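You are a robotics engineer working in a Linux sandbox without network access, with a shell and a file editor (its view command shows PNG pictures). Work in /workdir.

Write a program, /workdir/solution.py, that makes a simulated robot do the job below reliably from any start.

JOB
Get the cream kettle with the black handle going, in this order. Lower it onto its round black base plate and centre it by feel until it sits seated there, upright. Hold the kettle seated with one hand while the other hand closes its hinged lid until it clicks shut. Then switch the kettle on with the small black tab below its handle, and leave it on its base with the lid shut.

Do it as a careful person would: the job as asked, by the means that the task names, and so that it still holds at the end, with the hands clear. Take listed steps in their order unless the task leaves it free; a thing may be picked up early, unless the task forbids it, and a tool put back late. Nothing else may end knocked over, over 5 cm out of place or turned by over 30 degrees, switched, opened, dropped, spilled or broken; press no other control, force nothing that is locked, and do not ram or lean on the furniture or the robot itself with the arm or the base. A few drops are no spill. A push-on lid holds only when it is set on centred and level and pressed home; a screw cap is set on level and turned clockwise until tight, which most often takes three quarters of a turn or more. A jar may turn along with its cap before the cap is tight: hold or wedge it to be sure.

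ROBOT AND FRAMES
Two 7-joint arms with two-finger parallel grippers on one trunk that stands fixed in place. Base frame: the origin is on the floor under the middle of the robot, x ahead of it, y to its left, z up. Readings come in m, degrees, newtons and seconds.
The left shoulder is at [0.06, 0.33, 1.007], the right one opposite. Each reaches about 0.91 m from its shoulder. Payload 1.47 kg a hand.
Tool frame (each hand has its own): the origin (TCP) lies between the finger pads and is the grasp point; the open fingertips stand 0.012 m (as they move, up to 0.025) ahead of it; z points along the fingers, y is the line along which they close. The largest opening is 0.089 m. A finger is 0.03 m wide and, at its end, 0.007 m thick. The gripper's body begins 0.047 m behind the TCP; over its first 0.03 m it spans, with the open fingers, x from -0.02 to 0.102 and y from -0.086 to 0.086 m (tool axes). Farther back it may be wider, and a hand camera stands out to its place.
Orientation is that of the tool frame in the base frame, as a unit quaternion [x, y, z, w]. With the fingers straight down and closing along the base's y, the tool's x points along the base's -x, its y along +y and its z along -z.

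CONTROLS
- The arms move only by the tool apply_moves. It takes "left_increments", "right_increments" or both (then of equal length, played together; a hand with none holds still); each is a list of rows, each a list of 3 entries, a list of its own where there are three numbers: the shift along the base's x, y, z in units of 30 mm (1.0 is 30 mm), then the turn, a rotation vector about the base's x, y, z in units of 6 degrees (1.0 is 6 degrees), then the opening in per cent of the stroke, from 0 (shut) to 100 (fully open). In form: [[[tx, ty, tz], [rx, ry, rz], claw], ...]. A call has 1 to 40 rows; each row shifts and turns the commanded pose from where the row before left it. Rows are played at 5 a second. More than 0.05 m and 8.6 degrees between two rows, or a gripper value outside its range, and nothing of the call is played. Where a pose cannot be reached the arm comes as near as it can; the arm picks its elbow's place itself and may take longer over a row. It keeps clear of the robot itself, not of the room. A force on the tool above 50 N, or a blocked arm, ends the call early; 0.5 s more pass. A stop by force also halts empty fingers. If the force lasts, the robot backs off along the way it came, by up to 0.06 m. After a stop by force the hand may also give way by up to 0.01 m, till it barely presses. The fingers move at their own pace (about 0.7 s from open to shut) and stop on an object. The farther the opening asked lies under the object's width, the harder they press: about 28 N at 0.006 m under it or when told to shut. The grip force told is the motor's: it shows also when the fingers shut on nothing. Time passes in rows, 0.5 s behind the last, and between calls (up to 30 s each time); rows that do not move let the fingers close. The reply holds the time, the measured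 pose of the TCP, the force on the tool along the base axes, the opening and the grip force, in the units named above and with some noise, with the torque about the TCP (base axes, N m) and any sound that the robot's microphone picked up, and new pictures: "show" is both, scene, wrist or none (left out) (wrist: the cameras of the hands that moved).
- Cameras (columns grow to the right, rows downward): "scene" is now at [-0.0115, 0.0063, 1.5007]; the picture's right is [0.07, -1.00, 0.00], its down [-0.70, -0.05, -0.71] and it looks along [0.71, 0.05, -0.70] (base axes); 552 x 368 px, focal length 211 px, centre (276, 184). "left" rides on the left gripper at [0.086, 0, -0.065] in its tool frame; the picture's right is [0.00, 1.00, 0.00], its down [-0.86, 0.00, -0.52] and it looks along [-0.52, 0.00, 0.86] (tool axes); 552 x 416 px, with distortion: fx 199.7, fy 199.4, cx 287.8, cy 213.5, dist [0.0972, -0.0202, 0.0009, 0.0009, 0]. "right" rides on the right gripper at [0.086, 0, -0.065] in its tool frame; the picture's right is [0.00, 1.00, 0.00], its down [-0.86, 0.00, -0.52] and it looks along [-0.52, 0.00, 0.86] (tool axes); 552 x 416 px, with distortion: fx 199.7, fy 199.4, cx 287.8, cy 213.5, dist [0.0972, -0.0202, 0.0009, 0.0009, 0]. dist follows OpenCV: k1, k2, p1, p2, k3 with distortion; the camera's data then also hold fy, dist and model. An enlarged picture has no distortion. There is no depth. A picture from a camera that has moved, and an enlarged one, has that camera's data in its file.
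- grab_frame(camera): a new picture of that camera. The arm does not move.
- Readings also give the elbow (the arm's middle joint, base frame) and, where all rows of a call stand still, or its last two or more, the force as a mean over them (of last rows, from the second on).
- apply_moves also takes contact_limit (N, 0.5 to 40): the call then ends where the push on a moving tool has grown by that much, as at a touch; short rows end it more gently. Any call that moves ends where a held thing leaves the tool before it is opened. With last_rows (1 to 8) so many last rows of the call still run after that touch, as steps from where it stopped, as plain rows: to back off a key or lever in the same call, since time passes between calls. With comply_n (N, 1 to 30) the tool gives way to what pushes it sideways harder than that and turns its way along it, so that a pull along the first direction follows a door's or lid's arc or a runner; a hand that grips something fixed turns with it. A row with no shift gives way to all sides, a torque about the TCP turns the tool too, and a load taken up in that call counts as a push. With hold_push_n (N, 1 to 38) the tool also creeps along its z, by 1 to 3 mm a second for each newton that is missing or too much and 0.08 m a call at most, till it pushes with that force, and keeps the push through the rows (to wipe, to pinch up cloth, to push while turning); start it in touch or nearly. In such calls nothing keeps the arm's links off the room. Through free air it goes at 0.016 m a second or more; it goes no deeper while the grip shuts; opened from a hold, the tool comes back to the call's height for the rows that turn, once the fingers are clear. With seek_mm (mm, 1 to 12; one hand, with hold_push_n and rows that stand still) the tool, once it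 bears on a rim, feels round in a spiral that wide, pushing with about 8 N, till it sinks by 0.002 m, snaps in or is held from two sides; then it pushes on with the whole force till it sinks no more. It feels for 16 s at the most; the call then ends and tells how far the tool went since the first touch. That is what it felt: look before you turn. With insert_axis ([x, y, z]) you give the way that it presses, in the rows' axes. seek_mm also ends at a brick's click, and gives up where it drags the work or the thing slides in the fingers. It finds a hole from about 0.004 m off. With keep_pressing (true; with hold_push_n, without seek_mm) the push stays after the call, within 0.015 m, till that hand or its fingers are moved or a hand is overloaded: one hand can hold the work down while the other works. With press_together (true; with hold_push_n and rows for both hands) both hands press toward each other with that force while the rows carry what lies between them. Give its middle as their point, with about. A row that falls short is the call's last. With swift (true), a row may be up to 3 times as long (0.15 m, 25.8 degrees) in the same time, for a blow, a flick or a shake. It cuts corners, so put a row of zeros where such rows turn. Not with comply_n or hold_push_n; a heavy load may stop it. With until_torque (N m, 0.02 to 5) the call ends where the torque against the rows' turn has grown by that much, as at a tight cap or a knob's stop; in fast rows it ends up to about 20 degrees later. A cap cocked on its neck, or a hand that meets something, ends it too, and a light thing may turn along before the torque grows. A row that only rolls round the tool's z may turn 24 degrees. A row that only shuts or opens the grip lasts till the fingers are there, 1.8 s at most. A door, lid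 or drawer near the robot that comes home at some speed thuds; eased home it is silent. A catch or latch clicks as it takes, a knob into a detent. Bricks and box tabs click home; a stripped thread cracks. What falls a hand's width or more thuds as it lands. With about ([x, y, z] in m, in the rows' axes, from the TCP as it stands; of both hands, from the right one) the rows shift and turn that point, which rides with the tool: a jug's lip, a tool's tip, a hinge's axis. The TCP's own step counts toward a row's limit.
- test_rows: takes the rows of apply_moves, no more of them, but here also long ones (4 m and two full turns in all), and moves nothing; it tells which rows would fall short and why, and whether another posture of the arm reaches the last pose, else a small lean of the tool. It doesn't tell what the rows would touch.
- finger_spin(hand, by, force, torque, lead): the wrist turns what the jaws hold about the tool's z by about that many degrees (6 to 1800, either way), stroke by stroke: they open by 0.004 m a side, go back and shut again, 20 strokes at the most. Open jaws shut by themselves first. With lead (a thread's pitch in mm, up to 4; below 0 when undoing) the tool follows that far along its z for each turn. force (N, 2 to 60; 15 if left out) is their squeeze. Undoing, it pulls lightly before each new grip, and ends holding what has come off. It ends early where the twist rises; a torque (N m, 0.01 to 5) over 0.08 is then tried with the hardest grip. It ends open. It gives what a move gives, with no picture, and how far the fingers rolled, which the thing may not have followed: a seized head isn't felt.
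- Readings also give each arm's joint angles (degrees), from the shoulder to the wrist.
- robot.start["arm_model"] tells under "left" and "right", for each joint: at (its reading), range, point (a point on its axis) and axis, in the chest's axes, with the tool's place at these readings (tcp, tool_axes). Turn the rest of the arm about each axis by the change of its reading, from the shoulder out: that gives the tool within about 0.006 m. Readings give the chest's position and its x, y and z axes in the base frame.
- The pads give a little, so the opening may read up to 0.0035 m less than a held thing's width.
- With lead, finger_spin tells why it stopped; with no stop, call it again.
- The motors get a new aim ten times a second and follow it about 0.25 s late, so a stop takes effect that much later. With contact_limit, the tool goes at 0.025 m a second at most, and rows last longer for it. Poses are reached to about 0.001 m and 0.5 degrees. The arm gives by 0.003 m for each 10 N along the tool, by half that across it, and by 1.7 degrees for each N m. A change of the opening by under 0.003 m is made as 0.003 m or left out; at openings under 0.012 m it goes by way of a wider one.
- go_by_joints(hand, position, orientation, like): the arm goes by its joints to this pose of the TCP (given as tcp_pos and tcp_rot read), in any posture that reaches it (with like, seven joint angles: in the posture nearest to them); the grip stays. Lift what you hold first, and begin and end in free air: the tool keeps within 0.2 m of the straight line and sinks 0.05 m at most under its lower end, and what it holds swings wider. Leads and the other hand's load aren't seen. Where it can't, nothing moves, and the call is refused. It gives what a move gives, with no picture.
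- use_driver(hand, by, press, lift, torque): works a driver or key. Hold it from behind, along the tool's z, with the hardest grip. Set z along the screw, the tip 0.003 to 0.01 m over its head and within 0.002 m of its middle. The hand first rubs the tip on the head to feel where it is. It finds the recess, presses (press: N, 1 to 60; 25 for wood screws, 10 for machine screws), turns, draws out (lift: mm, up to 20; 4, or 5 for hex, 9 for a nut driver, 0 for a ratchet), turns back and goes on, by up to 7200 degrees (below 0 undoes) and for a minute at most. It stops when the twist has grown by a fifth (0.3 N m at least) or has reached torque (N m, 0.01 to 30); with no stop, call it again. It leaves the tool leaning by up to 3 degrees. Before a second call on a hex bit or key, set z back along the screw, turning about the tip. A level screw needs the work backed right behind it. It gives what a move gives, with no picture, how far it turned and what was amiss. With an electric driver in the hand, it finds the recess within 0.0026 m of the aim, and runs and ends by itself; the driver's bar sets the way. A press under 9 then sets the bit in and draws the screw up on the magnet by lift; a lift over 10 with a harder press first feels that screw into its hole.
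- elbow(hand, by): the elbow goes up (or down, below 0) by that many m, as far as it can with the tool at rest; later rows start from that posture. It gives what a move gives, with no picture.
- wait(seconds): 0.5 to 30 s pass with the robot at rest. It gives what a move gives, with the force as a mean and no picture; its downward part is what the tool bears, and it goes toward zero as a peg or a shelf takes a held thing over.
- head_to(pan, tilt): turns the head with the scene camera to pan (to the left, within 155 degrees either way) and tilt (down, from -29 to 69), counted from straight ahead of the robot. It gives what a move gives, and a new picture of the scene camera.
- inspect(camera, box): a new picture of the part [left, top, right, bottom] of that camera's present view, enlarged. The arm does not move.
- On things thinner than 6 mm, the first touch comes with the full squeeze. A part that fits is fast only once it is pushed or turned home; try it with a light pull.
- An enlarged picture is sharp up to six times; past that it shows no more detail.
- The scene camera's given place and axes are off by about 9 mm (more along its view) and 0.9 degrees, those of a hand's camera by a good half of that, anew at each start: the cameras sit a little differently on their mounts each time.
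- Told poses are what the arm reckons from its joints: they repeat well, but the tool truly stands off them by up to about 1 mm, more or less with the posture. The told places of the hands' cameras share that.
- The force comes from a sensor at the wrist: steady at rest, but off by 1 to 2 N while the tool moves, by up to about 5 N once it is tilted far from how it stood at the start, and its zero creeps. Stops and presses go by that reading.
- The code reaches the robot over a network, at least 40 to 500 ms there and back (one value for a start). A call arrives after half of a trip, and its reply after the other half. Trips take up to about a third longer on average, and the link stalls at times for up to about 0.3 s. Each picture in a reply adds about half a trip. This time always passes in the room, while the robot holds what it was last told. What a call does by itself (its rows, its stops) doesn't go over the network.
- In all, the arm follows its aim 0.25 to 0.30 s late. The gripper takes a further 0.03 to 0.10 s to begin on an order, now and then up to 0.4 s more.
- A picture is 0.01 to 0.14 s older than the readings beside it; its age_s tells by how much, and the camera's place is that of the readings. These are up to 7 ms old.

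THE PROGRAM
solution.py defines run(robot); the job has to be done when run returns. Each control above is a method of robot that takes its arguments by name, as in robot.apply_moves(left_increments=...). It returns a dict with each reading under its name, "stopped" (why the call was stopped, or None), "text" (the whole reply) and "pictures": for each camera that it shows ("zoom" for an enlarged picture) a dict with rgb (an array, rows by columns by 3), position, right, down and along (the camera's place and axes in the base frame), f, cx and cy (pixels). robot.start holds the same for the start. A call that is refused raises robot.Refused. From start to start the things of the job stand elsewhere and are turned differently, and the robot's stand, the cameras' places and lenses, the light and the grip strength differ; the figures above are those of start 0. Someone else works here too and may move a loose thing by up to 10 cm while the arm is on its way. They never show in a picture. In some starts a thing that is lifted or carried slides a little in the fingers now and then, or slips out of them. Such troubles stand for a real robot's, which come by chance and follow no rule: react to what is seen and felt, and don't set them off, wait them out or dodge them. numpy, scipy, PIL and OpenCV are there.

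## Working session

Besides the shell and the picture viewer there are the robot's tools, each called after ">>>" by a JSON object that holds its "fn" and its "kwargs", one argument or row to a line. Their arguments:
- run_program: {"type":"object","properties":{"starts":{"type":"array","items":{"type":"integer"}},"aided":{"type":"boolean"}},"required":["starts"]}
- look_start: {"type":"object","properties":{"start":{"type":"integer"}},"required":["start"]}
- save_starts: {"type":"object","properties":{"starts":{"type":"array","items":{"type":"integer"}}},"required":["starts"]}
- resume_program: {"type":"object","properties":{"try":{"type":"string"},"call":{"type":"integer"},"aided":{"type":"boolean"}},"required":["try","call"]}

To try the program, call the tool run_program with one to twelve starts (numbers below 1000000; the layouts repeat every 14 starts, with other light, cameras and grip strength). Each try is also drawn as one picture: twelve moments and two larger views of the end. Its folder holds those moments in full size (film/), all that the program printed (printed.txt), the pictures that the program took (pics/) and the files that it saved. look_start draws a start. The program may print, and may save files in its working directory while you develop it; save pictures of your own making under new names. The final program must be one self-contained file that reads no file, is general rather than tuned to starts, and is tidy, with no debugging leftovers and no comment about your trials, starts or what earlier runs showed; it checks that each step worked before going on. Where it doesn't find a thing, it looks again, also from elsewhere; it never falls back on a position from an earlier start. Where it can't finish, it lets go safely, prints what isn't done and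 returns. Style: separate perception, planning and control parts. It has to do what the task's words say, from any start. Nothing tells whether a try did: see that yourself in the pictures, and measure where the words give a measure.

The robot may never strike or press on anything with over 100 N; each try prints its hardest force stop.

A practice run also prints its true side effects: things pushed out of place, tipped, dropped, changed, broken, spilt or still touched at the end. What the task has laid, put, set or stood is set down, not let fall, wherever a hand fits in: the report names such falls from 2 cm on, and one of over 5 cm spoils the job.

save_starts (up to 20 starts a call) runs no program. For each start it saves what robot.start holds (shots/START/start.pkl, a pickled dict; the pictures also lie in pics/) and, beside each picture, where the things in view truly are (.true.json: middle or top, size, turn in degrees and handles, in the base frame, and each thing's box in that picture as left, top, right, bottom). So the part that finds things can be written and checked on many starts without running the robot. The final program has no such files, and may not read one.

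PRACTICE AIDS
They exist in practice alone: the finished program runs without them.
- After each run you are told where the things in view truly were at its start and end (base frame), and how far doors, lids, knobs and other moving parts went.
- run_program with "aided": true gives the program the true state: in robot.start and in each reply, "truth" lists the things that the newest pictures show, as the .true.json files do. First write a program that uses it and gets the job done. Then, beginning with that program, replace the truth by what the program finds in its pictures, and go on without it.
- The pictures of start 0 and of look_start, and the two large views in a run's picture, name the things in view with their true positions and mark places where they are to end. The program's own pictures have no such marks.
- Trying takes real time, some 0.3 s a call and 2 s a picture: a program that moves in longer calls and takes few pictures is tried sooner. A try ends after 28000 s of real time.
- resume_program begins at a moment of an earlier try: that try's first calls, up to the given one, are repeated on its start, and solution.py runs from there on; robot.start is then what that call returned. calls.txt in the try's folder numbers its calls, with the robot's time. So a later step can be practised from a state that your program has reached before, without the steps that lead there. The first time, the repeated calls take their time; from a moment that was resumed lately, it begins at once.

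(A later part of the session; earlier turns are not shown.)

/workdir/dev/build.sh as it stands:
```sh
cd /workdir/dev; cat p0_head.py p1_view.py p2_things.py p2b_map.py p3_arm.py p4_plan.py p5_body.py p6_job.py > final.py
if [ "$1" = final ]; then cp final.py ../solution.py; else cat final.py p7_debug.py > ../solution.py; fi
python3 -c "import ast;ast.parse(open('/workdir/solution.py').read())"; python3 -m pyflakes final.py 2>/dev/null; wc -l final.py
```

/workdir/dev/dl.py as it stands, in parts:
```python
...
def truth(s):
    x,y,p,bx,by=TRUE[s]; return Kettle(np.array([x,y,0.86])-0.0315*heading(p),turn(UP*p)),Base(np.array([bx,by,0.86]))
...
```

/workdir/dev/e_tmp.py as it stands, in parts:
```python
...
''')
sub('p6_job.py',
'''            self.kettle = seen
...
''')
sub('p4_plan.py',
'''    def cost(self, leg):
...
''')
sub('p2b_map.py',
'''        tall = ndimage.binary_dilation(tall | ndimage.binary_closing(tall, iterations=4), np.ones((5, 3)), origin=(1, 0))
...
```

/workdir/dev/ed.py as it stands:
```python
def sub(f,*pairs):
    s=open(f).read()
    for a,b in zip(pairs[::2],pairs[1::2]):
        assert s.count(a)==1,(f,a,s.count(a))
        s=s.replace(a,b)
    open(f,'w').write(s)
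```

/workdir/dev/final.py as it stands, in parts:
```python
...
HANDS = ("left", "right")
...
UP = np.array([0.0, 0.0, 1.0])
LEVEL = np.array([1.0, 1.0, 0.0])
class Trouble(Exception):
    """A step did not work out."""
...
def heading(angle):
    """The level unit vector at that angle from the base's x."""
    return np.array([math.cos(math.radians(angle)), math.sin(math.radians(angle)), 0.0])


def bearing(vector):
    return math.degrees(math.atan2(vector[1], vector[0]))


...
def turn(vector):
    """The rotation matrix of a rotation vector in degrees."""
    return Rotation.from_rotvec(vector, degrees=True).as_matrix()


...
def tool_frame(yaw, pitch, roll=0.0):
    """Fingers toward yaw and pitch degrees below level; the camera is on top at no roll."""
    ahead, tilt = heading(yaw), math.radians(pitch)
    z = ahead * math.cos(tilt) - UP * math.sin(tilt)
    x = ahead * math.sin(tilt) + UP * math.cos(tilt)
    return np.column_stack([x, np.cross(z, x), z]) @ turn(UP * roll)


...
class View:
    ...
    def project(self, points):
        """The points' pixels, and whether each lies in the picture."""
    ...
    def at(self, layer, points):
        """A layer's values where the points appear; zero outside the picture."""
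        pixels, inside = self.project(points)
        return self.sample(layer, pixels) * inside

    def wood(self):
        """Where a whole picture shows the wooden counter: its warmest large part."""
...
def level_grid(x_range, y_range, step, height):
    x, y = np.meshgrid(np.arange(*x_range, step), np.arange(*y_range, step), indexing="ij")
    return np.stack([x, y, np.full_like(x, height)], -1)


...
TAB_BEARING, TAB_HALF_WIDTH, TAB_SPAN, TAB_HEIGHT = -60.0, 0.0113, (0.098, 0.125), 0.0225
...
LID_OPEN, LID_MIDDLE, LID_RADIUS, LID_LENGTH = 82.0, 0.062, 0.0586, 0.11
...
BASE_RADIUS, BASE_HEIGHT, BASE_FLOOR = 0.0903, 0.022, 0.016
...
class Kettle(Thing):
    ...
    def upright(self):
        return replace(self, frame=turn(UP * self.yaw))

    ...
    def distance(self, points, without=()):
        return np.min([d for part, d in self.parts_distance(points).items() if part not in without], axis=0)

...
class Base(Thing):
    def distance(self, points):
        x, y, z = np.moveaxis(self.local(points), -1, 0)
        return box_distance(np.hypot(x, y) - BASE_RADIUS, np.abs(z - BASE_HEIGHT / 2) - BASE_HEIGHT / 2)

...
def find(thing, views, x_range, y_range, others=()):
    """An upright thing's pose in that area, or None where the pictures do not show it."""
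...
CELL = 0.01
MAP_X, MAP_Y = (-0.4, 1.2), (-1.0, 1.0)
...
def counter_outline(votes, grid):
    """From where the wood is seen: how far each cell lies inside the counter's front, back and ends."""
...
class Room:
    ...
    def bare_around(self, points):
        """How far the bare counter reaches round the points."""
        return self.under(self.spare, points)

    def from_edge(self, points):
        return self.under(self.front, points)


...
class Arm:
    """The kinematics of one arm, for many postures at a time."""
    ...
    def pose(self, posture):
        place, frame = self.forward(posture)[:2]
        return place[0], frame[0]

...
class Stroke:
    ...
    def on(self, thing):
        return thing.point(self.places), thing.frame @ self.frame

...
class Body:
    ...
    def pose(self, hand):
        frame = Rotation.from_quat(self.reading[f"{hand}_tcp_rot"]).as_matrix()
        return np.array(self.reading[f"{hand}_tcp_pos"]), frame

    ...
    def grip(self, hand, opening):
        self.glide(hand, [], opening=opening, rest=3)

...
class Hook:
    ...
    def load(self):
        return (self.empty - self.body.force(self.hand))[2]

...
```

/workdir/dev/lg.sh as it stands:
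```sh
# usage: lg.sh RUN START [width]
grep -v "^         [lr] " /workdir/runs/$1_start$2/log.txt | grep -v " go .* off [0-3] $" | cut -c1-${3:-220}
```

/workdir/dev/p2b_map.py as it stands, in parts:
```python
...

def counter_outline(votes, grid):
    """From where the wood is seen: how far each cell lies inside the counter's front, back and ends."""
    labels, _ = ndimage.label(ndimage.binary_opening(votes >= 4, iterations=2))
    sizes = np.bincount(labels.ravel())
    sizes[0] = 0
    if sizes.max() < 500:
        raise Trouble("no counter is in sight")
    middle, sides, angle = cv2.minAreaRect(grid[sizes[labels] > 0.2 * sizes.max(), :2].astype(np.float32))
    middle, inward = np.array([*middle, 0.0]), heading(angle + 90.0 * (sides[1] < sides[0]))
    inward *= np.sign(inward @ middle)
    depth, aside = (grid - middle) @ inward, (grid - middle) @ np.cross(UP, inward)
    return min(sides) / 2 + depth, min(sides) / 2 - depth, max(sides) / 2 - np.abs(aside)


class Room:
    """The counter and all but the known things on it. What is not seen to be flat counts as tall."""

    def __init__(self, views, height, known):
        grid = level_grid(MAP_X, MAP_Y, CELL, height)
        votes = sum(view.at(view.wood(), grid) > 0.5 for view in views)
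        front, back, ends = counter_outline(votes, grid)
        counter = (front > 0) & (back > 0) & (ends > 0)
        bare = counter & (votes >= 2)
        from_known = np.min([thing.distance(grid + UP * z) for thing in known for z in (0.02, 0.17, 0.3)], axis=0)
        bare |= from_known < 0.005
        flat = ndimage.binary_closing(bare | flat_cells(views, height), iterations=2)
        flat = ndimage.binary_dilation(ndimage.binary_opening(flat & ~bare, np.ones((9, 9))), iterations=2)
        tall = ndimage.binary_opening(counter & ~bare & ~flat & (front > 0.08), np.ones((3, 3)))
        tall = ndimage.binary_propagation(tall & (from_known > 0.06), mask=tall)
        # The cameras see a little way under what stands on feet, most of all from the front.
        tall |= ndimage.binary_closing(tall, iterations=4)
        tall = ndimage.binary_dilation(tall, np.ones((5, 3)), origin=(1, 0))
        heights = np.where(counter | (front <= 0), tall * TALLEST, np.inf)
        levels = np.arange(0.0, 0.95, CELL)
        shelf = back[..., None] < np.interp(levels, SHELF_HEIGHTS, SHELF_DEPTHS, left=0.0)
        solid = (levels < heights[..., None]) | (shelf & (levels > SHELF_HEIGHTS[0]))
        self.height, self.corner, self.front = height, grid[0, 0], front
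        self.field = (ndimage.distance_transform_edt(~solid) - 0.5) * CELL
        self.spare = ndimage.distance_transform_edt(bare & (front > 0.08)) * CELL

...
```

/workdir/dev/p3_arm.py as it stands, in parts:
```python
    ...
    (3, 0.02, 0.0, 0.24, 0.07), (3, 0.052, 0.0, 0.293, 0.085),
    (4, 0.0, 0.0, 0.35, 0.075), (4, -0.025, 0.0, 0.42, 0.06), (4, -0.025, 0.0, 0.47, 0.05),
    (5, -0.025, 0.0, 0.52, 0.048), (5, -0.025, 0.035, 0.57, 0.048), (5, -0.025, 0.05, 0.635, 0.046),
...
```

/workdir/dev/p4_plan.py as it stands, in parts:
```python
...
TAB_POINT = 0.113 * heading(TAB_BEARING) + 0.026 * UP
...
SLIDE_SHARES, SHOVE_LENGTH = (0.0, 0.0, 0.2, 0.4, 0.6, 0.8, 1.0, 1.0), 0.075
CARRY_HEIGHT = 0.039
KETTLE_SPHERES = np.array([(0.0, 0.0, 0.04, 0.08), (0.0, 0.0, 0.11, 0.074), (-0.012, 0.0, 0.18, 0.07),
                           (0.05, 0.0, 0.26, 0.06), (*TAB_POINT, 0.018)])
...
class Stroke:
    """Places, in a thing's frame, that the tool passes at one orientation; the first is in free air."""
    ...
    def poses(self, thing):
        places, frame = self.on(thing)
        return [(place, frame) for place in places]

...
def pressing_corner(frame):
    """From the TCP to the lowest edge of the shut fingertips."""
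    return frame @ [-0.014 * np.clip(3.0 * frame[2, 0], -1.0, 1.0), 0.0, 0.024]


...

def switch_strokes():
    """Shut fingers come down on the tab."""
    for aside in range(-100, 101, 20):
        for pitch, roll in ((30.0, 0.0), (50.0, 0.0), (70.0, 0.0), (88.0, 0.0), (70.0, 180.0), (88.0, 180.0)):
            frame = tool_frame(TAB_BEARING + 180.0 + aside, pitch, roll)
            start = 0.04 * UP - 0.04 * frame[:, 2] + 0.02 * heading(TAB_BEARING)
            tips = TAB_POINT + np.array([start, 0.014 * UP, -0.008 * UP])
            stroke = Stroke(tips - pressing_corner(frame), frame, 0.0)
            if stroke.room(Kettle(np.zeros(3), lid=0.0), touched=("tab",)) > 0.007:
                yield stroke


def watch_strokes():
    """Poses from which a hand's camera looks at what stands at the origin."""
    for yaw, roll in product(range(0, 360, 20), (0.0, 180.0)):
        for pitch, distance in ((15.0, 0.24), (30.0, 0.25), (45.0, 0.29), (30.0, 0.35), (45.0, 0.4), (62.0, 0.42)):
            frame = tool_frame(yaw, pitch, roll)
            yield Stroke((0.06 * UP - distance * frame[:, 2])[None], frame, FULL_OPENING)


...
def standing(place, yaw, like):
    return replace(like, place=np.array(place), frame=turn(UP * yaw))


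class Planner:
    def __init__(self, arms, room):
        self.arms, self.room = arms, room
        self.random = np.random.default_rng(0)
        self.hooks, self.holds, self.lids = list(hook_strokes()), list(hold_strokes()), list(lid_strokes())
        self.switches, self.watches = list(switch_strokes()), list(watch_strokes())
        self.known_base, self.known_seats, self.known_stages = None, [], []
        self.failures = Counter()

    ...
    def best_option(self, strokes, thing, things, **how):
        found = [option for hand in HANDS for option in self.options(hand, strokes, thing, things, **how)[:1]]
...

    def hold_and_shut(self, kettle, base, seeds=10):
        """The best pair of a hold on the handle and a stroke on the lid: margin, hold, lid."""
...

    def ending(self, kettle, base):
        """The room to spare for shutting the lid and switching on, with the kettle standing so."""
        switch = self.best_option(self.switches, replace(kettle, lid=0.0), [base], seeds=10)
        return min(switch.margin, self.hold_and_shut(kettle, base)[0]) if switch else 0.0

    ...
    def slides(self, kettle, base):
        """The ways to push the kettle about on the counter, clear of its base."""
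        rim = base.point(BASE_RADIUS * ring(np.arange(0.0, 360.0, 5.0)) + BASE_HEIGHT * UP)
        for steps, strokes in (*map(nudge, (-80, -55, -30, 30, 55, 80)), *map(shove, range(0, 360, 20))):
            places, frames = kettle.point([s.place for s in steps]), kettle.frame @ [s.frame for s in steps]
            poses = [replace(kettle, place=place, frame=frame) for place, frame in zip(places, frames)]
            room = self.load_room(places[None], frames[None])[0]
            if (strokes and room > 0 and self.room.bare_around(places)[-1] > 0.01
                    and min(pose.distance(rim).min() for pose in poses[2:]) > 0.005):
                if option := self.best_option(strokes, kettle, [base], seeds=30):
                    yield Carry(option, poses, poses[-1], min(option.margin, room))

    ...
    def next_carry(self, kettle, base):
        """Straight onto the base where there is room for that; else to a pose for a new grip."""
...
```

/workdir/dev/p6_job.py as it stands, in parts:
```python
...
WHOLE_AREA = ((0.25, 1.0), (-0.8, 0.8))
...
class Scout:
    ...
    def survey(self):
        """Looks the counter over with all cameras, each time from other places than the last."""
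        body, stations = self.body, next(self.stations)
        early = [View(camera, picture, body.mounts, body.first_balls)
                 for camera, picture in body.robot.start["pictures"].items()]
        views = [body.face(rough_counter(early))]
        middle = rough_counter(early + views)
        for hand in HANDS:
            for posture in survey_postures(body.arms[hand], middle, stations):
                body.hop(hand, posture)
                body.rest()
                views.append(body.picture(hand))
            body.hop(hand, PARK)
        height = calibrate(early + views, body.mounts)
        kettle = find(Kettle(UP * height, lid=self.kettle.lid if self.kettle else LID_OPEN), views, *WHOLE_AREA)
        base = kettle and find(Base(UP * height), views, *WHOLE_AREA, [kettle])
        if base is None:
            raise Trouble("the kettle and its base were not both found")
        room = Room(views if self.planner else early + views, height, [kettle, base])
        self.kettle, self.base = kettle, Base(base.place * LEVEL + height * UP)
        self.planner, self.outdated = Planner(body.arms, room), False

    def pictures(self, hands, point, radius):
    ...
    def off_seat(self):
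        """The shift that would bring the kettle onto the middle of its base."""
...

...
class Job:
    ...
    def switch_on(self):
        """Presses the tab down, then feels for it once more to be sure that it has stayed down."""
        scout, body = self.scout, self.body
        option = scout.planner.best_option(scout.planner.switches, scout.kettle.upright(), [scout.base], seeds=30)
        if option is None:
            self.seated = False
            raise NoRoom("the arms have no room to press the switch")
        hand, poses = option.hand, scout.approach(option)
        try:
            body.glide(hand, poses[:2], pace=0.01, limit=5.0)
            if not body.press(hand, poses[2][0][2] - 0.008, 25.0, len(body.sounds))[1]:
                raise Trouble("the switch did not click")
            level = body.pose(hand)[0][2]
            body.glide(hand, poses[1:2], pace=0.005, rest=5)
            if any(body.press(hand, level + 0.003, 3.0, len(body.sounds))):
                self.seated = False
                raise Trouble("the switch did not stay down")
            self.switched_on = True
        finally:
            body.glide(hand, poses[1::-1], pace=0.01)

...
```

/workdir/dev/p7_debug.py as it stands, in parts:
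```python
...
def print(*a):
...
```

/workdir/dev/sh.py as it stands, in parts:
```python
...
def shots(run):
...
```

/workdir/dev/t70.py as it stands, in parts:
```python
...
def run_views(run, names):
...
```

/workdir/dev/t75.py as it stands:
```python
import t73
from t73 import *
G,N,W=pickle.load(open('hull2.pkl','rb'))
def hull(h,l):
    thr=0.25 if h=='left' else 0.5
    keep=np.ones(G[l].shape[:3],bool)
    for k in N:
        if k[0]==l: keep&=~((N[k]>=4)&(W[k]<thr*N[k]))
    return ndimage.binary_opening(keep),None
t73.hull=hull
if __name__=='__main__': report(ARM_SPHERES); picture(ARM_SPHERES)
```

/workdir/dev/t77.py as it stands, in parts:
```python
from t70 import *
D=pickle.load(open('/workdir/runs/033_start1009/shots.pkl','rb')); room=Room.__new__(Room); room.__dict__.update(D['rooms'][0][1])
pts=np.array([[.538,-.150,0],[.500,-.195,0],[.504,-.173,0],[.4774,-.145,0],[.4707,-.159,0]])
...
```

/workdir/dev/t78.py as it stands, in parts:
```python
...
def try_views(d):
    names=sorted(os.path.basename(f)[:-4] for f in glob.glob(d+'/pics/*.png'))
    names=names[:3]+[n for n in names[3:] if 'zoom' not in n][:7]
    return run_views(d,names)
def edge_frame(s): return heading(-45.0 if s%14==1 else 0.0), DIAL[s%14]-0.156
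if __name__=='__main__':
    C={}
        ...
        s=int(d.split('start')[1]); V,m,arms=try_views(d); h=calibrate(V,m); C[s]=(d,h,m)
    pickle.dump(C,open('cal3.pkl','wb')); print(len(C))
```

```bash
cd /workdir/dev; export OMP_NUM_THREADS=1 OPENBLAS_NUM_THREADS=1; cat > t79.py <<'EOF'
from t78 import *
C=pickle.load(open('cal3.pkl','rb'))
def get(s):
    d,h,m=C[s]; V,_,arms=try_views(d)
    for v in V: v.mounts=m
    return V,h,arms
if __name__=='__main__':
  for s in sorted(C,key=lambda s:s%14):
    V,h,arms=get(s); grid=level_grid(MAP_X,MAP_Y,CELL,h); woods=[v.at(v.wood(),grid)>0.5 for v in V]
    front,back,ends=counter_outline(sum(woods),grid); n,e=edge_frame(s); true=grid@n-e
    band=(np.abs(true)<0.006)&(ends>0); on=[]
    for v,w in zip(V,woods):
        ins=v.project(grid)[1]&(ends>0.05); D=np.arange(-0.12,0.1,0.01)
        prof=np.array([w[m].mean() if (m:=ins&(np.abs(true-x)<0.005)).sum()>15 else np.nan for x in D])
        step=prof[3:]-prof[:-3]
        on.append('%3.0f'%(100*D[np.nanargmax(step)]+1.5) if np.isfinite(step).any() and np.nanmax(step)>0.3 else '  .')
    print(s%14,s,'front at true edge %.0f..%.0f'%(1000*front[band].min(),1000*front[band].max()),' '.join(on))
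EOF
python3 t79.py
```

```text
0 112 front at true edge 37..82  -5   0  -3  -4  -6   0   0  -6   0   0
1 113 front at true edge 55..94  -3  -2  -6  -6 -10   0  -8  -1   1   0
1 1009 front at true edge 64..82  -3  -6  -7  -7  -8   0   .  -1   1   0
1 5237 front at true edge 57..94  -2  -3  -4  -6   .   0   .  -1   0   0
1 777785 front at true edge 57..94  -4  -2  -7  -7 -10   0  -8  -1   1   0
2 114 front at true edge 60..70  -6  -2  -3  -4   0   1   0  -5   0  -1
3 115 front at true edge 55..89  -5  -7  -4  -4  -7   0   0  -6   0   0
3 333343 front at true edge 60..70  -5  -2  -3  -4   0   1   0  -6   1   0
4 116 front at true edge 60..70  -4  -5  -5  -3  -6   0   0  -6   0   0
4 20402 front at true edge 43..79  -2  -2  -5  -4  -5   1   0  -6   1   0
5 117 front at true edge 45..94  -2  -7  -3  -3  -6   0   0  -5   1   0
6 118 front at true edge 70..80  -8  -5  -4  -4  -6   0   0  -6   0  -1
7 119 front at true edge 60..70  -7  -5  -2  -4  -5   0   1  -6   0   1
8 120 front at true edge 45..93  -8   0  -4  -4  -6   0   0  -6   0   0
9 121 front at true edge 0..10   0  -1 -10 -10  -1   0   0  -1   1   0
10 122 front at true edge 30..40  -1   0  -2  -2  -2   1   0  -3   1   0
10 150006 front at true edge 11..51  -2  -2  -2  -2  -2   1   0  -4   1   1
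10 912348 front at true edge 14..46  -1  -3  -2  -2  -2   1   0  -3   1   0
11 123 front at true edge 60..70  -4  -5  -3  -3  -6   0   1   0   0   0
11 481219 front at true edge 12..115  -7  -5  -4  -2  -5   0   1  -1   0   1
12 124 front at true edge 40..40  -6  -3  -2  -2  -4   0   0  -2   0   0
12 640820 front at true edge 30..30  -2  -1  -2  -2  -3   0   0  -3   0   0
13 125 front at true edge 60..70  -2  -6  -3  -4  -6   1   0  -6   1   0
13 73541 front at true edge 60..70  -6  -2  -2  -4  -6   1   0  -5   0  -1
```

```bash
cd /workdir/dev; export OMP_NUM_THREADS=1 OPENBLAS_NUM_THREADS=1; python3 - <<'EOF'
from ed import sub
s=open('p2b_map.py').read(); a=s.index('def counter_outline'); b=s.index('class Room:')
s=s[:a]+'''def front_edge(views, woods, cells, rough):
    """The counter's axes, the first pointing into it, and how far along that its top begins.

    Pictures from before the counter show its wooden front as well, so the innermost edges count."""
    found = []
    for axes in turn(np.outer(rough + np.arange(-6.0, 6.1, 0.5), UP)):
        low, high = (cells @ axes).min(0), (cells @ axes).max(0)
        strip = level_grid((low[0] - 0.04, low[0] + 0.16), (low[1], high[1]), CELL / 2, low[2])
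        signs = np.array([view.at(wood - 0.5, strip @ axes.T) for view, wood in zip(views, woods)])
        lengths = CELL / 2 * ((signs[:, :-2] < 0) & (signs[:, 2:] > 0)).sum(2)
        edges = strip[1 + lengths.argmax(1), 0, 0][lengths.max(1) > 0.2]
        found.append((lengths.max(1).sum(), axes, np.sort(edges)))
    _, axes, edges = max(found, key=lambda item: item[0])
    if len(edges) < 2:
        raise Trouble("the counter's front edge is not seen")
    return axes, edges[-2]


def counter_outline(views, woods, votes, grid):
    """From where the wood is seen: how far each cell lies inside the counter's front, back and ends."""
    labels, _ = ndimage.label(ndimage.binary_opening(votes >= 4, iterations=2))
    sizes = np.bincount(labels.ravel())
    sizes[0] = 0
    if sizes.max() < 500:
        raise Trouble("no counter is in sight")
    cells = grid[sizes[labels] > 0.2 * sizes.max()]
    middle, sides, angle = cv2.minAreaRect(cells[:, :2].astype(np.float32))
    across = heading(angle + 90.0 * (sides[1] < sides[0]))
    axes, edge = front_edge(views, woods, cells, bearing(across * np.sign(across[:2] @ middle)))
    low, high = (cells @ axes).min(0), (cells @ axes).max(0)
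    depth, aside, _ = np.moveaxis(grid @ axes, -1, 0)
    return depth - edge, high[0] - depth, np.minimum(aside - low[1], high[1] - aside)


'''+s[b:]
open('p2b_map.py','w').write(s)
sub('p2b_map.py','''        grid = level_grid(MAP_X, MAP_Y, CELL, height)
        votes = sum(view.at(view.wood(), grid) > 0.5 for view in views)
        front, back, ends = counter_outline(votes, grid)
''','''        grid, woods = level_grid(MAP_X, MAP_Y, CELL, height), [view.wood() for view in views]
        votes = sum(view.at(wood, grid) > 0.5 for view, wood in zip(views, woods))
        front, back, ends = counter_outline(views, woods, votes, grid)
''','~flat & (front > 0.08)','~flat & (front > 0.02)','distance_transform_edt(bare & (front > 0.08))','distance_transform_edt(bare)')
sub('p3_arm.py','''    (4, 0.0, 0.0, 0.35, 0.075), (4, -0.025,''','''    (4, 0.052, 0.06, 0.293, 0.056), (4, 0.012, 0.06, 0.335, 0.052), (4, -0.025, 0.058, 0.378, 0.052),
    (4, 0.0, 0.0, 0.35, 0.075), (4, -0.025,''')
EOF
python3 t75.py | grep -E "^right [345]"; cat > t80.py <<'EOF'
from t79 import *
R={}
def one(s,V,h,arms,tag=''):
    grid=level_grid(MAP_X,MAP_Y,CELL,h); woods=[v.wood() for v in V]; t0=time.time()
    front,back,ends=counter_outline(V,woods,sum(v.at(w,grid)>0.5 for v,w in zip(V,woods)),grid); n,e=edge_frame(s); true=grid@n-e
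    band=(np.abs(true)<0.05)&(ends>0); err=1000*(front-true)[band]
    print(s%14,tag or s,'front err %.0f..%.0f depth %.0f len %.0f (%.1fs)'%(err.min(),err.max(),1000*(front+back).mean(),2000*ends.max(),time.time()-t0))
for s in sorted(C,key=lambda s:s%14):
    V,h,arms=get(s); one(s,V,h,arms); K,B=truth(s%14); K=replace(K,place=K.place*LEVEL+h*UP); B=Base(B.place*LEVEL+h*UP)
    r=Room(V,h,[K,B]); r.field=r.field.astype(np.float32); R[s]=(r.__dict__,K.place,K.frame,B.place)
pickle.dump(R,open('rooms3.pkl','wb'))
d,h,m=C[1009]; names=[n for n in sorted(os.path.basename(f)[:-4] for f in glob.glob(d+'/pics/*.png')) if 'zoom' not in n]
i=[k for k in range(len(names)-6) if [n.split('_')[1] for n in names[k:k+7]]==['scene']+['left']*3+['right']*3]; print([names[k] for k in i])
for k in i:
    V,_,arms=run_views(d,names[k:k+7])
    for v in V: v.mounts=m
    one(1009,V,h,arms,names[k])
EOF
python3 t80.py
```

```text
right 3 5600 views 110 out max 46 [0.132, 0.086, 0.35] n>8mm 272
right 4 8704 views 162 out max 15 [0.01, 0.062, 0.442] n>8mm 10
right 5 2446 views 299 out max 13 [-0.028, -0.024, 0.7] n>8mm 4
0 112 front err -6..-3 depth 621 len 1480 (0.4s)
1 113 front err -5..-4 depth 617 len 1417 (0.5s)
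1 1009 front err -8..-1 depth 618 len 1428 (0.4s)
1 5237 front err -4..-4 depth 617 len 1400 (0.4s)
1 777785 front err -5..-4 depth 617 len 1400 (0.4s)
2 114 front err -5..-5 depth 620 len 1520 (0.5s)
3 115 front err -5..-5 depth 620 len 1460 (0.4s)
3 333343 front err -5..-5 depth 620 len 1480 (0.5s)
4 116 front err -5..-5 depth 620 len 1520 (0.4s)
4 20402 front err -9..2 depth 622 len 1442 (0.5s)
5 117 front err -6..-4 depth 620 len 1563 (0.5s)
6 118 front err -5..-5 depth 610 len 1580 (0.5s)
7 119 front err -5..-5 depth 610 len 1500 (0.5s)
8 120 front err -6..-3 depth 621 len 1561 (0.5s)
9 121 front err -5..-5 depth 610 len 1440 (0.4s)
10 122 front err -10..-10 depth 605 len 1540 (0.5s)
10 150006 front err -13..-5 depth 617 len 1461 (0.5s)
10 912348 front err -6..-3 depth 621 len 1403 (0.5s)
11 123 front err -5..-5 depth 620 len 1520 (0.5s)
11 481219 front err -6..-4 depth 620 len 1502 (0.5s)
12 124 front err -6..-6 depth 620 len 1600 (0.5s)
12 640820 front err -6..-6 depth 610 len 1480 (0.5s)
13 125 front err -9..5 depth 624 len 1553 (0.5s)
13 73541 front err -5..-5 depth 620 len 1580 (0.5s)
['008_scene', '247_scene', '284_scene']
1 008_scene front err -13..-3 depth 616 len 1201 (0.3s)
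1 247_scene front err -7..-4 depth 616 len 1138 (0.3s)
1 284_scene front err -7..-7 depth 600 len 1344 (0.3s)
```

```bash
cd /workdir/dev; export OMP_NUM_THREADS=1 OPENBLAS_NUM_THREADS=1; python3 - <<'EOF'
from ed import sub
sub('p4_plan.py','''            if (strokes and room > 0 and self.room.bare_around(places)[-1] > 0.01
                    and min(pose.distance(rim).min() for pose in poses[2:]) > 0.005):
''','''            footing = self.room.bare_around(places)
            if (strokes and room > 0 and footing.min() > min(LEAST_FOOTING, footing[0] - 0.005)
                    and min(pose.distance(rim).min() for pose in poses[2:]) > 0.005):
''','''"""The ways to push the kettle about on the counter, clear of its base."""''','''"""The ways to push the kettle about on the bare counter, clear of its edge and of the base."""''',
'CARRY_HEIGHT = 0.039\n','CARRY_HEIGHT, LEAST_FOOTING = 0.039, 0.06\n',
'''def switch_strokes():
    """Shut fingers come down on the tab."""
    for aside in range(-100, 101, 20):
        for pitch, roll in ((30.0, 0.0), (50.0, 0.0), (70.0, 0.0), (88.0, 0.0), (70.0, 180.0), (88.0, 180.0)):
            frame = tool_frame(TAB_BEARING + 180.0 + aside, pitch, roll)
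            start = 0.04 * UP - 0.04 * frame[:, 2] + 0.02 * heading(TAB_BEARING)
            tips = TAB_POINT + np.array([start, 0.014 * UP, -0.008 * UP])
            stroke = Stroke(tips - pressing_corner(frame), frame, 0.0)
            if stroke.room(Kettle(np.zeros(3), lid=0.0), touched=("tab",)) > 0.007:
                yield stroke
''','''def switch_strokes(step):
    """Shut fingers come down on the tab, in directions that lie so many degrees apart."""
    for aside, pitch, roll in product(range(-100, 101, step), range(30, 91, step), (0.0, 180.0)):
        frame = tool_frame(TAB_BEARING + 180.0 + aside, min(pitch, 88.0), roll)
        start = 0.04 * UP - 0.04 * frame[:, 2] + 0.02 * heading(TAB_BEARING)
        tips = TAB_POINT + np.array([start, 0.014 * UP, -0.008 * UP])
        stroke = Stroke(tips - pressing_corner(frame), frame, 0.0)
        if (pitch >= 70 or not roll) and stroke.room(Kettle(np.zeros(3), lid=0.0), touched=("tab",)) > 0.007:
            yield stroke
''','list(switch_strokes()), list(watch_strokes())','list(switch_strokes(20)), list(watch_strokes())',
'''    def ending(self, kettle, base):
''','''    def switching(self, kettle, base):
        """The best way to press the switch; finer directions are tried where the usual ones are tight."""
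        option = self.best_option(self.switches, kettle, [base], seeds=30)
        if option and option.margin > 0.012:
            return option
        return self.best_option(list(switch_strokes(5)), kettle, [base], seeds=12) or option

    def ending(self, kettle, base):
''')
sub('p6_job.py','option = scout.planner.best_option(scout.planner.switches, scout.kettle.upright(), [scout.base], seeds=30)','option = scout.planner.switching(scout.kettle.upright(), scout.base)',
'''        kettle = find(Kettle(UP * height, lid=self.kettle.lid if self.kettle else LID_OPEN), views, *WHOLE_AREA)
        base = kettle and find(Base(UP * height), views, *WHOLE_AREA, [kettle])
        if base is None:
            raise Trouble("the kettle and its base were not both found")
        room = Room(views if self.planner else early + views, height, [kettle, base])
        self.kettle, self.base = kettle, Base(base.place * LEVEL + height * UP)
        self.planner, self.outdated = Planner(body.arms, room), False
''','''        kettle, base = self.find_both(views, height)
        room = Room(views if self.planner else early + views, height, [kettle, base])
        self.kettle, self.base = kettle, Base(base.place * LEVEL + height * UP)
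        self.planner, self.outdated = Planner(body.arms, room), False

    def find_both(self, views, height):
        """The kettle and its base. A kettle that still stands where it was seated hides the base."""
        lid = self.kettle.lid if self.kettle else LID_OPEN
        if self.kettle and np.linalg.norm(self.off_seat()) < 0.02:
            kettle = find(Kettle(UP * (height + BASE_FLOOR), lid=lid), views, *WHOLE_AREA)
            if kettle and np.linalg.norm(kettle.place - self.kettle.place) < 0.02:
                return kettle, self.base
        kettle = find(Kettle(UP * height, lid=lid), views, *WHOLE_AREA)
        base = kettle and find(Base(UP * height), views, *WHOLE_AREA, [kettle])
        if base is None:
            raise Trouble("the kettle and its base were not both found")
        return kettle, base
''')
EOF
cat > t81.py <<'EOF'
from dl import *
R=pickle.load(open('rooms3.pkl','rb')); S=pickle.load(open('/workdir/runs/033_start1009/shots.pkl','rb'))['start']; arms={a:Arm(S,a) for a in HANDS}
def setup(s):
    d,kp,kf,bp=R[s]; room=Room.__new__(Room); room.__dict__.update(d); return Planner(arms,room),Kettle(kp,kf),Base(bp)
def play(P,K,B):
    out=[]; t0=time.time()
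    for _ in range(7):
        try: c=P.next_carry(K,B)
        except Trouble as e: return 'FAIL '+str(e)+' '.join(out)
        kind='carry' if c.grip.stroke.lifts else 'shove' if c.grip.stroke.opening else 'nudge'
        out.append(f'{c.grip.hand[0]}-{kind} m{1000*c.margin:.0f} y{c.goal.yaw:.0f} e{1000*P.room.from_edge(np.array([p.place for p in c.poses])).min():.0f}'); K=c.goal
        if B.distance(K.place)<0: break
    sw=[P.switching(replace(standing(K.place,K.yaw+d,K),lid=0.0),B) for d in(-4,0,4)]
    return ' | '.join(out)+f' || sw {[o and round(1000*o.margin) for o in sw]} lid {[round(1000*P.hold_and_shut(standing(K.place,K.yaw+d,K),B,24)[0]) for d in(-4,4)]} ({time.time()-t0:.0f}s)'
if __name__=='__main__':
    for s in sorted(R,key=lambda s:s%14)[int(sys.argv[1])::2]: print(s%14,s,play(*setup(s)),flush=True)
EOF
(python3 t81.py 0 > a.txt 2>&1 & python3 t81.py 1 > b.txt 2>&1; wait); sort -n a.txt b.txt | cut -c1-200
```

```text
0 112 r-carry m25 y180 e164 | l-carry m22 y-144 e180 || sw [25, 25, 25] lid [25, 25] (8s)
1 1009 r-nudge m21 y-98 e64 | r-carry m15 y-160 e64 | r-carry m22 y104 e100 || sw [25, 19, 19] lid [25, 25] (86s)
1 113 r-nudge m24 y-98 e64 | r-carry m9 y140 e64 | r-carry m22 y104 e185 || sw [24, 19, 19] lid [25, 25] (144s)
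1 5237 r-nudge m24 y-98 e65 | r-carry m12 y-160 e65 | r-carry m18 y104 e78 || sw [25, 19, 19] lid [25, 25] (79s)
1 777785 r-nudge m24 y-98 e64 | r-carry m13 y140 e56 | r-carry m22 y104 e185 || sw [24, 19, 19] lid [25, 25] (132s)
2 114 l-carry m22 y-80 e146 || sw [25, 25, 25] lid [25, 25] (7s)
3 115 l-carry m25 y-40 e90 | l-carry m22 y-56 e90 || sw [25, 25, 25] lid [25, 25] (13s)
3 333343 l-carry m25 y60 e93 | r-carry m25 y120 e120 | l-carry m25 y180 e120 | l-carry m22 y-128 e120 || sw [25, 25, 25] lid [25, 25] (39s)
4 116 l-carry m22 y-80 e129 || sw [25, 25, 25] lid [25, 25] (15s)
4 20402 l-carry m22 y-80 e130 || sw [25, 25, 25] lid [25, 25] (15s)
5 117 r-carry m25 y-40 e74 | l-carry m22 y-104 e240 || sw [25, 25, 25] lid [25, 11] (11s)
6 118 l-carry m22 y152 e161 || sw [17, 19, 24] lid [25, 25] (8s)
7 119 l-carry m22 y-136 e126 || sw [25, 25, 25] lid [25, 25] (9s)
8 120 l-carry m22 y144 e114 || sw [24, 19, 18] lid [25, 25] (10s)
9 121 l-carry m19 y-60 e161 | r-carry m22 y-120 e250 || sw [25, 25, 25] lid [25, 23] (10s)
10 122 r-carry m22 y-104 e66 || sw [25, 25, 25] lid [25, 25] (10s)
10 150006 r-carry m22 y-104 e67 || sw [25, 25, 25] lid [25, 25] (9s)
10 912348 r-carry m22 y-104 e71 || sw [25, 25, 25] lid [25, 25] (10s)
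11 123 r-carry m14 y120 e131 | l-carry m25 y180 e120 | l-carry m22 y-136 e120 || sw [25, 25, 25] lid [25, 25] (12s)
11 481219 r-carry m13 y120 e90 | l-carry m13 y-144 e90 || sw [25, 25, 25] lid [25, 25] (11s)
12 124 r-carry m22 y-120 e121 || sw [25, 25, 25] lid [25, 25] (5s)
12 640820 r-carry m22 y-120 e121 || sw [25, 25, 25] lid [25, 25] (5s)
13 125 r-carry m22 y-136 e71 || sw [25, 25, 25] lid [25, 12] (7s)
13 73541 r-carry m22 y-136 e69 || sw [25, 25, 25] lid [25, 12] (7s)
```

```bash
cd /workdir/dev; export OMP_NUM_THREADS=1 OPENBLAS_NUM_THREADS=1; bash build.sh; cat t53.py | cut -c1-260
```

```text
1972 final.py
exec(open('dl.py').read())
def case(n):
    rng=np.random.default_rng(n); s=int(rng.choice([0,*range(2,14)]))
    room,K0,B0,arms,m=pickle.load(open(f'/tmp/room{s}.pkl','rb'))
    while True:
        K=standing([rng.uniform(0.38,0.53),rng.uniform(-0.06,0.22),room.height],rng.uniform(-180,180),K0)
        B=Base(np.array([rng.uniform(0.58,0.87),rng.uniform(-0.02,0.28),room.height]))
        pts=np.array([K.point([0,0,0]),K.point([0.06,0,0])])
        if ((room.distance(pts+UP*0.05)>0.1).all() and room.from_edge(K.place[None])[0]>0.085 and (B.distance(pts)>0.1).all()
            and room.distance((B.place+UP*0.02)[None])[0]>0.09): return s,room,K,B,arms
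if __name__=='__main__' and len(sys.argv)>1:
  for n in map(int,sys.argv[1:]):
    s,room,K,B,arms=case(n); P=Planner(arms,room); t=time.time(); out=[]; K0=K
    try:
        for leg in range(6):
            c=P.next_carry(K,B); r=P.route(c.grip.hand,PARK,c.grip.postures[0],0.036,[K,B,P.parked(OTHER[c.grip.hand])])
            out.append(('C' if c.grip.stroke.lifts else 'S' if c.grip.stroke.opening else 'N')+c.grip.hand[0]+str(round(c.margin*1000))); K=c.goal
            if K.place[2]>room.height+0.01: break
    except Trouble as e: out.append('FAIL '+str(e)[24:])
    print(n,s,(100*K0.place[:2]).round(),round(K0.yaw),(100*B.place[:2]).round(),len(P.known_seats),' '.join(out),round(time.time()-t),flush=True)
```

>>> {"fn": "run_program", "kwargs": {
  "starts": [1009,113,43,333343]
}}

```text
start 1009: the program ran to its end; ended at 520 s after 333 calls; force stops 0; side effects: none; picture: runs/037_start1009/film.png
truly, at the start (base frame, m): kettle middle [0.56, -0.17, 0.958], turned -43.0 degrees; kettle base top [0.622, -0.51, 0.877], turned 54.0 degrees; kettle lid middle [0.577, -0.185, 1.116], turned to 82.0 degrees (shut 0.0, open 82.0); kettle switch middle [0.512, -0.257, 0.882], turned to 0.0 degrees (shut 0.0, open 14.0)
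truly, at the end (base frame, m): kettle middle [0.617, -0.481, 0.974], turned 104.0 degrees; kettle lid middle [0.623, -0.508, 1.075], turned to -0.0 degrees (shut 0.0, open 82.0); kettle switch middle [0.704, -0.435, 0.889], turned to 14.0 degrees (shut 0.0, open 14.0)
truly, parts that move: kettle lid turns from 0 (shut) to 82 (open) degrees: 82 at the start, -0 to 82 on the way, -0 at the end; kettle switch turns from 0 (shut) to 14 (open) degrees: 0 at the start, 0 to 14 on the way, 14 at the end; microwave power dial turns from 0 (shut) to 180 (open) degrees: 180 at the start, 180 to 180 on the way, 180 at the end; microwave timer dial turns from 0 (shut) to 300 (open) degrees: 0 at the start, 0 to 0 on the way, 0 at the end; coffee machine lid turns from 0 (shut) to 100 (open) degrees: -0 at the start, -0 to -0 on the way, -0 at the end; microwave door turns from 0 (shut) to 100 (open) degrees: 0 at the start, 0 to 0 on the way, 0 at the end; microwave turntable turns from 0 (shut) to 90 (open) degrees: 0 at the start, 0 to 0 on the way, 0 at the end; coffee machine switch turns from -7 (shut) to 7 (open) degrees: -7 at the start, -7 to -7 on the way, -7 at the end
Setback: the kettle has been moved.
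The kettle is on its base, shut and switched on.

start 113: the program ran to its end; ended at 517 s after 293 calls; force stops 0; side effects: none; picture: runs/037_start113/film.png
truly, at the start (base frame, m): kettle middle [0.56, -0.17, 0.958], turned -43.0 degrees; kettle base top [0.622, -0.51, 0.877], turned 54.0 degrees; kettle lid middle [0.577, -0.185, 1.116], turned to 82.0 degrees (shut 0.0, open 82.0); kettle switch middle [0.512, -0.257, 0.882], turned to 0.0 degrees (shut 0.0, open 14.0)
truly, at the end (base frame, m): kettle middle [0.617, -0.483, 0.974], turned 103.0 degrees; kettle lid middle [0.623, -0.51, 1.075], turned to -0.0 degrees (shut 0.0, open 82.0); kettle switch middle [0.705, -0.438, 0.889], turned to 14.0 degrees (shut 0.0, open 14.0)
truly, parts that move: kettle lid turns from 0 (shut) to 82 (open) degrees: 82 at the start, -0 to 82 on the way, -0 at the end; kettle switch turns from 0 (shut) to 14 (open) degrees: 0 at the start, 0 to 14 on the way, 14 at the end; microwave power dial turns from 0 (shut) to 180 (open) degrees: 180 at the start, 180 to 180 on the way, 180 at the end; microwave timer dial turns from 0 (shut) to 300 (open) degrees: 0 at the start, 0 to 0 on the way, 0 at the end; coffee machine lid turns from 0 (shut) to 100 (open) degrees: -0 at the start, -0 to -0 on the way, -0 at the end; microwave door turns from 0 (shut) to 100 (open) degrees: 0 at the start, 0 to 0 on the way, 0 at the end; microwave turntable turns from 0 (shut) to 90 (open) degrees: 0 at the start, 0 to 0 on the way, 0 at the end; coffee machine switch turns from -7 (shut) to 7 (open) degrees: -7 at the start, -7 to -7 on the way, -7 at the end
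Setback: the right arm refused a way.
The kettle is on its base, shut and switched on.

start 43: the program ran to its end; ended at 490 s after 294 calls; force stops 0; side effects: none; picture: runs/037_start43/film.png
truly, at the start (base frame, m): kettle middle [0.56, -0.17, 0.958], turned -43.0 degrees; kettle base top [0.622, -0.51, 0.877], turned 54.0 degrees; kettle lid middle [0.577, -0.185, 1.116], turned to 82.0 degrees (shut 0.0, open 82.0); kettle switch middle [0.512, -0.257, 0.882], turned to 0.0 degrees (shut 0.0, open 14.0)
truly, at the end (base frame, m): kettle middle [0.617, -0.481, 0.974], turned 99.0 degrees; kettle lid middle [0.621, -0.509, 1.075], turned to -0.0 degrees (shut 0.0, open 82.0); kettle switch middle [0.708, -0.444, 0.889], turned to 14.0 degrees (shut 0.0, open 14.0)
truly, parts that move: kettle lid turns from 0 (shut) to 82 (open) degrees: 82 at the start, 0 to 82 on the way, -0 at the end; kettle switch turns from 0 (shut) to 14 (open) degrees: 0 at the start, 0 to 14 on the way, 14 at the end; microwave power dial turns from 0 (shut) to 180 (open) degrees: 180 at the start, 180 to 180 on the way, 180 at the end; microwave timer dial turns from 0 (shut) to 300 (open) degrees: 0 at the start, 0 to 0 on the way, 0 at the end; coffee machine lid turns from 0 (shut) to 100 (open) degrees: -0 at the start, -0 to -0 on the way, -0 at the end; microwave door turns from 0 (shut) to 100 (open) degrees: 0 at the start, 0 to 0 on the way, 0 at the end; microwave turntable turns from 0 (shut) to 90 (open) degrees: 0 at the start, 0 to 0 on the way, 0 at the end; coffee machine switch turns from -7 (shut) to 7 (open) degrees: -7 at the start, -7 to -7 on the way, -7 at the end
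Setback: the right arm has no free way.
The kettle is on its base, shut and switched on.

start 333343: the program ran to its end; ended at 583 s after 370 calls; force stops 0; side effects: none; picture: runs/037_start333343/film.png
truly, at the start (base frame, m): kettle middle [0.484, -0.044, 0.958], turned 6.0 degrees; kettle base top [0.666, 0.26, 0.877], turned 102.0 degrees; kettle lid middle [0.506, -0.041, 1.116], turned to 82.0 degrees (shut 0.0, open 82.0); kettle switch middle [0.519, -0.137, 0.882], turned to 0.0 degrees (shut 0.0, open 14.0); coffee machine lid middle [0.758, -0.219, 1.166], turned to -0.0 degrees (shut 0.0, open 100.0); tea towel middle [0.478, -0.271, 0.863], its own corners [[0.402, -0.381, 0.861], [0.409, -0.382, 0.863], [0.408, -0.374, 0.864], [0.405, -0.372, 0.866]], 27% lying open; microwave power dial middle [0.51, 0.427, 1.054], turned to 180.0 degrees (shut 0.0, open 180.0); coffee jug middle [0.691, -0.22, 0.966], turned 180.0 degrees
truly, at the end (base frame, m): kettle middle [0.645, 0.232, 0.974], turned -126.0 degrees; kettle lid middle [0.662, 0.255, 1.075], turned to -0.0 degrees (shut 0.0, open 82.0); kettle switch middle [0.554, 0.269, 0.889], turned to 14.0 degrees (shut 0.0, open 14.0); microwave power dial middle [0.51, 0.427, 1.054], turned to 180.0 degrees (shut 0.0, open 180.0)
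truly, parts that move: kettle lid turns from 0 (shut) to 82 (open) degrees: 82 at the start, -0 to 82 on the way, -0 at the end; kettle switch turns from 0 (shut) to 14 (open) degrees: 0 at the start, 0 to 14 on the way, 14 at the end; coffee machine lid turns from 0 (shut) to 100 (open) degrees: -0 at the start, -0 to -0 on the way, -0 at the end; microwave power dial turns from 0 (shut) to 180 (open) degrees: 180 at the start, 180 to 180 on the way, 180 at the end; microwave timer dial turns from 0 (shut) to 300 (open) degrees: 0 at the start, 0 to 0 on the way, 0 at the end; coffee machine switch turns from -7 (shut) to 7 (open) degrees: -7 at the start, -7 to -7 on the way, -7 at the end; microwave door turns from 0 (shut) to 100 (open) degrees: 0 at the start, 0 to 0 on the way, 0 at the end
The kettle is on its base, shut and switched on.
```

```bash
cd /workdir/dev; cp final_v032.py ../solution.py; for s in 1009 113 43; do echo "== $s"; bash lg.sh 037 $s 190 | grep -E "survey|next_carry|TROUBLE|REFUSED|HOP [0-9]{2}|STOP|slide |Setback|\] enter" | cut -c1-170; done; bash lg.sh 037 1009 190 | grep -B4 -A3 "^Setback" | cut -c1-170
```

```text
== 1009
[41 t62] survey  K [ 538.  -150.3  855. ] yaw -43.3 tilt 0.0 B [ 622.8 -512.6  856.8] sup B401/0.89 B147/0.41 B55/0.14 B10/0.02 (23s)
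[41 t62] next_carry right lifts False m 22 -> [ 511.9 -159.4  855. ] -98 (68s)
[67 t124] slide F [-0.2 -0.2 -0.1] 
[70 t124] next_carry right lifts False m 25 -> [ 489.1 -167.7  857.1] -126 (30s)
[86 t177] slide F [-0.4 -0.8 -7.3] 
[92 t181] next_carry right lifts True m 25 -> [630.  -90.  856.8] -160 
Setback: the kettle has been moved.
[114 t212] next_carry right lifts True m 25 -> [ 480.  -360.   856.8] 140 
[135 t233] enter F [0. 0. 0.] T [0.02, -0.08, -0.01] q [  45.    2.    6.  149.  -75.   99. -118.] gap 0.6 
[163 t284] next_carry right lifts True m 19 -> [ 622.8 -512.6  872.8] 104 
   [173] HOP 14 mm right [-72.6, -28.3, 22.7, 114.8, 57.9, 126.5, 37.0] -> [-91. -33.  24. 129.  63. 134.  77.] got [-86. -32.  21. 129.  62. 132.  79.]
   [174] HOP 14 mm right [-85.9, -31.8, 20.7, 129.3, 62.3, 131.9, 78.6] -> [-105.  -36.   25.  140.   67.  140.  109.] got [-100.  -35.   22.  140.   66.  138.  110.]
   [175] HOP 17 mm right [-100.3, -34.9, 21.9, 140.1, 66.2, 137.6, 110.4] -> [-117.  -39.   26.  150.   70.  145.  137.] got [-112.  -38.   22.  150.   70.  142.  139.]
   [176] HOP 18 mm right [-112.4, -37.7, 22.1, 150.3, 69.9, 142.4, 138.6] -> [-114.  -32.   41.  157.   78.  130.  127.] got [-108.  -30.   37.  157.   77.  127.  127.]
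   [177] HOP 22 mm right [-108.0, -29.5, 36.6, 157.4, 76.8, 126.6, 127.3] -> [-115.  -26.   60.  164.   85.  117.  115.] got [-110.  -22.   55.  164.   84.  113.  115.]
[182 t310] enter F [0. 0. 0.] T [0.24, -0.03, -0.1] q [-82. -22.  47. 168. 102. 102. 120.] gap 0.8 
   [226] HOP 16 mm right [-87.9, -11.2, 61.3, 153.4, 139.9, 70.8, 112.9] -> [-85. -23.  56. 158. 139.  74. 123.] got [-80. -21.  52. 157. 138.  72. 121.]
   [227] HOP 29 mm right [-80.2, -20.9, 51.9, 157.4, 138.0, 72.4, 120.9] -> [-81. -35.  52. 162. 139.  78. 132.] got [-75. -31.  46. 161. 137.  74. 129.]
== 113
[42 t69] survey  K [ 537.2 -149.5  855.7] yaw -42.9 tilt 0.0 B [ 622.8 -511.6  856.9] sup B395/0.86 B164/0.43 B76/0.17 B106/0.26 (23s)
[42 t69] next_carry right lifts False m 24 -> [ 511.1 -158.8  855.7] -98 (141s)
[66 t133] slide F [0.5 0.1 0.2] 
[69 t134] next_carry right lifts True m 11 -> [ 480.  -360.   856.9] 140 
   [79] REFUSED go_by_joints it found no way there; nothing moved
Setback: the right arm refused a way.
[91 t175] next_carry right lifts False m 25 -> [ 492.2 -171.4  857.2] -130 (52s)
[116 t237] slide F [0.  0.3 0.5] 
[122 t242] next_carry right lifts True m 14 -> [ 622.8 -511.6  872.9] 104 
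[137 t267] enter F [0. 0. 0.] T [-0.08, -0.07, 0.13] q [ 16.  40. -39. 100.  52. 140. 106.] gap 0.6 
   [206] HOP 17 mm left [17.8, 77.2, 75.0, 76.8, 6.4, -7.2, -96.2] -> [  13.   84.   84.   75.   16.   -7. -107.] got [ 13.  85.  83.  76.   5.  -7. -96.]
== 43
[42 t62] survey  K [ 538.9 -149.3  857.4] yaw -42.9 tilt 0.0 B [ 625.7 -511.   858.9] sup B398/0.88 B157/0.40 B89/0.21 B84/0.19 (23s)
[42 t62] next_carry right lifts False m 24 -> [ 512.8 -158.6  857.4] -98 (74s)
[69 t132] slide F [ 0.3 -0.1  0.2] (8s)
[72 t133] next_carry right lifts True m 12 -> [630.  -90.  858.9] -160 
[87 t162] enter F [0. 0. 0.] T [0.0, 0.01, -0.12] q [ -28.  -20.   51.  162. -144.   57.  -94.] gap 0.7 
[116 t214] next_carry right lifts True m 21 -> [ 625.7 -511.   874.9] 104 
Setback: the right arm has no free way.
[127 t248] next_carry right lifts True m 15 -> [ 625.7 -511.   874.9] 104 
[148 t273] enter F [0. 0. 0.] T [-0.32, -0.14, 0.05] q [ -6.  38.   4.  96.  71. 105. 134.] gap 0.6 
   [242] HOP 12 mm left [56.2, 53.6, -2.1, 76.6, 7.8, -28.3, -4.4] -> [ 51.  39.  -2.  76.   3. -12. -20.] got [ 52.  39.  -4.  76.  -4. -12. -13.]
[86 t177] slide F [-0.4 -0.8 -7.3] 
[92 t181] see_kettle  K [ 487.2 -202.8  863.7] yaw -134.2 tilt 0.5 B [ 622.8 -512.6  858.1] sup K111/0.73 K106/0.67 K107/0.70 K101/0.65 
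[92 t181] next_carry right lifts True m 25 -> [630.  -90.  856.8] -160 
[103 t197] see_kettle  K [ 481.2 -216.7  859.7] yaw -146.5 tilt 0.3 B [ 622.8 -512.6  858.1] sup K151/0.78 
Setback: the kettle has been moved.
[112 t211] see_kettle  K [ 482.6 -218.   857.8] yaw -146.7 tilt 0.2 B [ 622.8 -512.6  858.1] sup K97/0.78 
[114 t212] see_base  K [ 482.6 -218.   857.8] yaw -146.7 tilt 0.2 B [ 621.6 -512.5  856.6] sup B71/0.99 
[114 t212] next_carry right lifts True m 25 -> [ 480.  -360.   856.8] 140 
```

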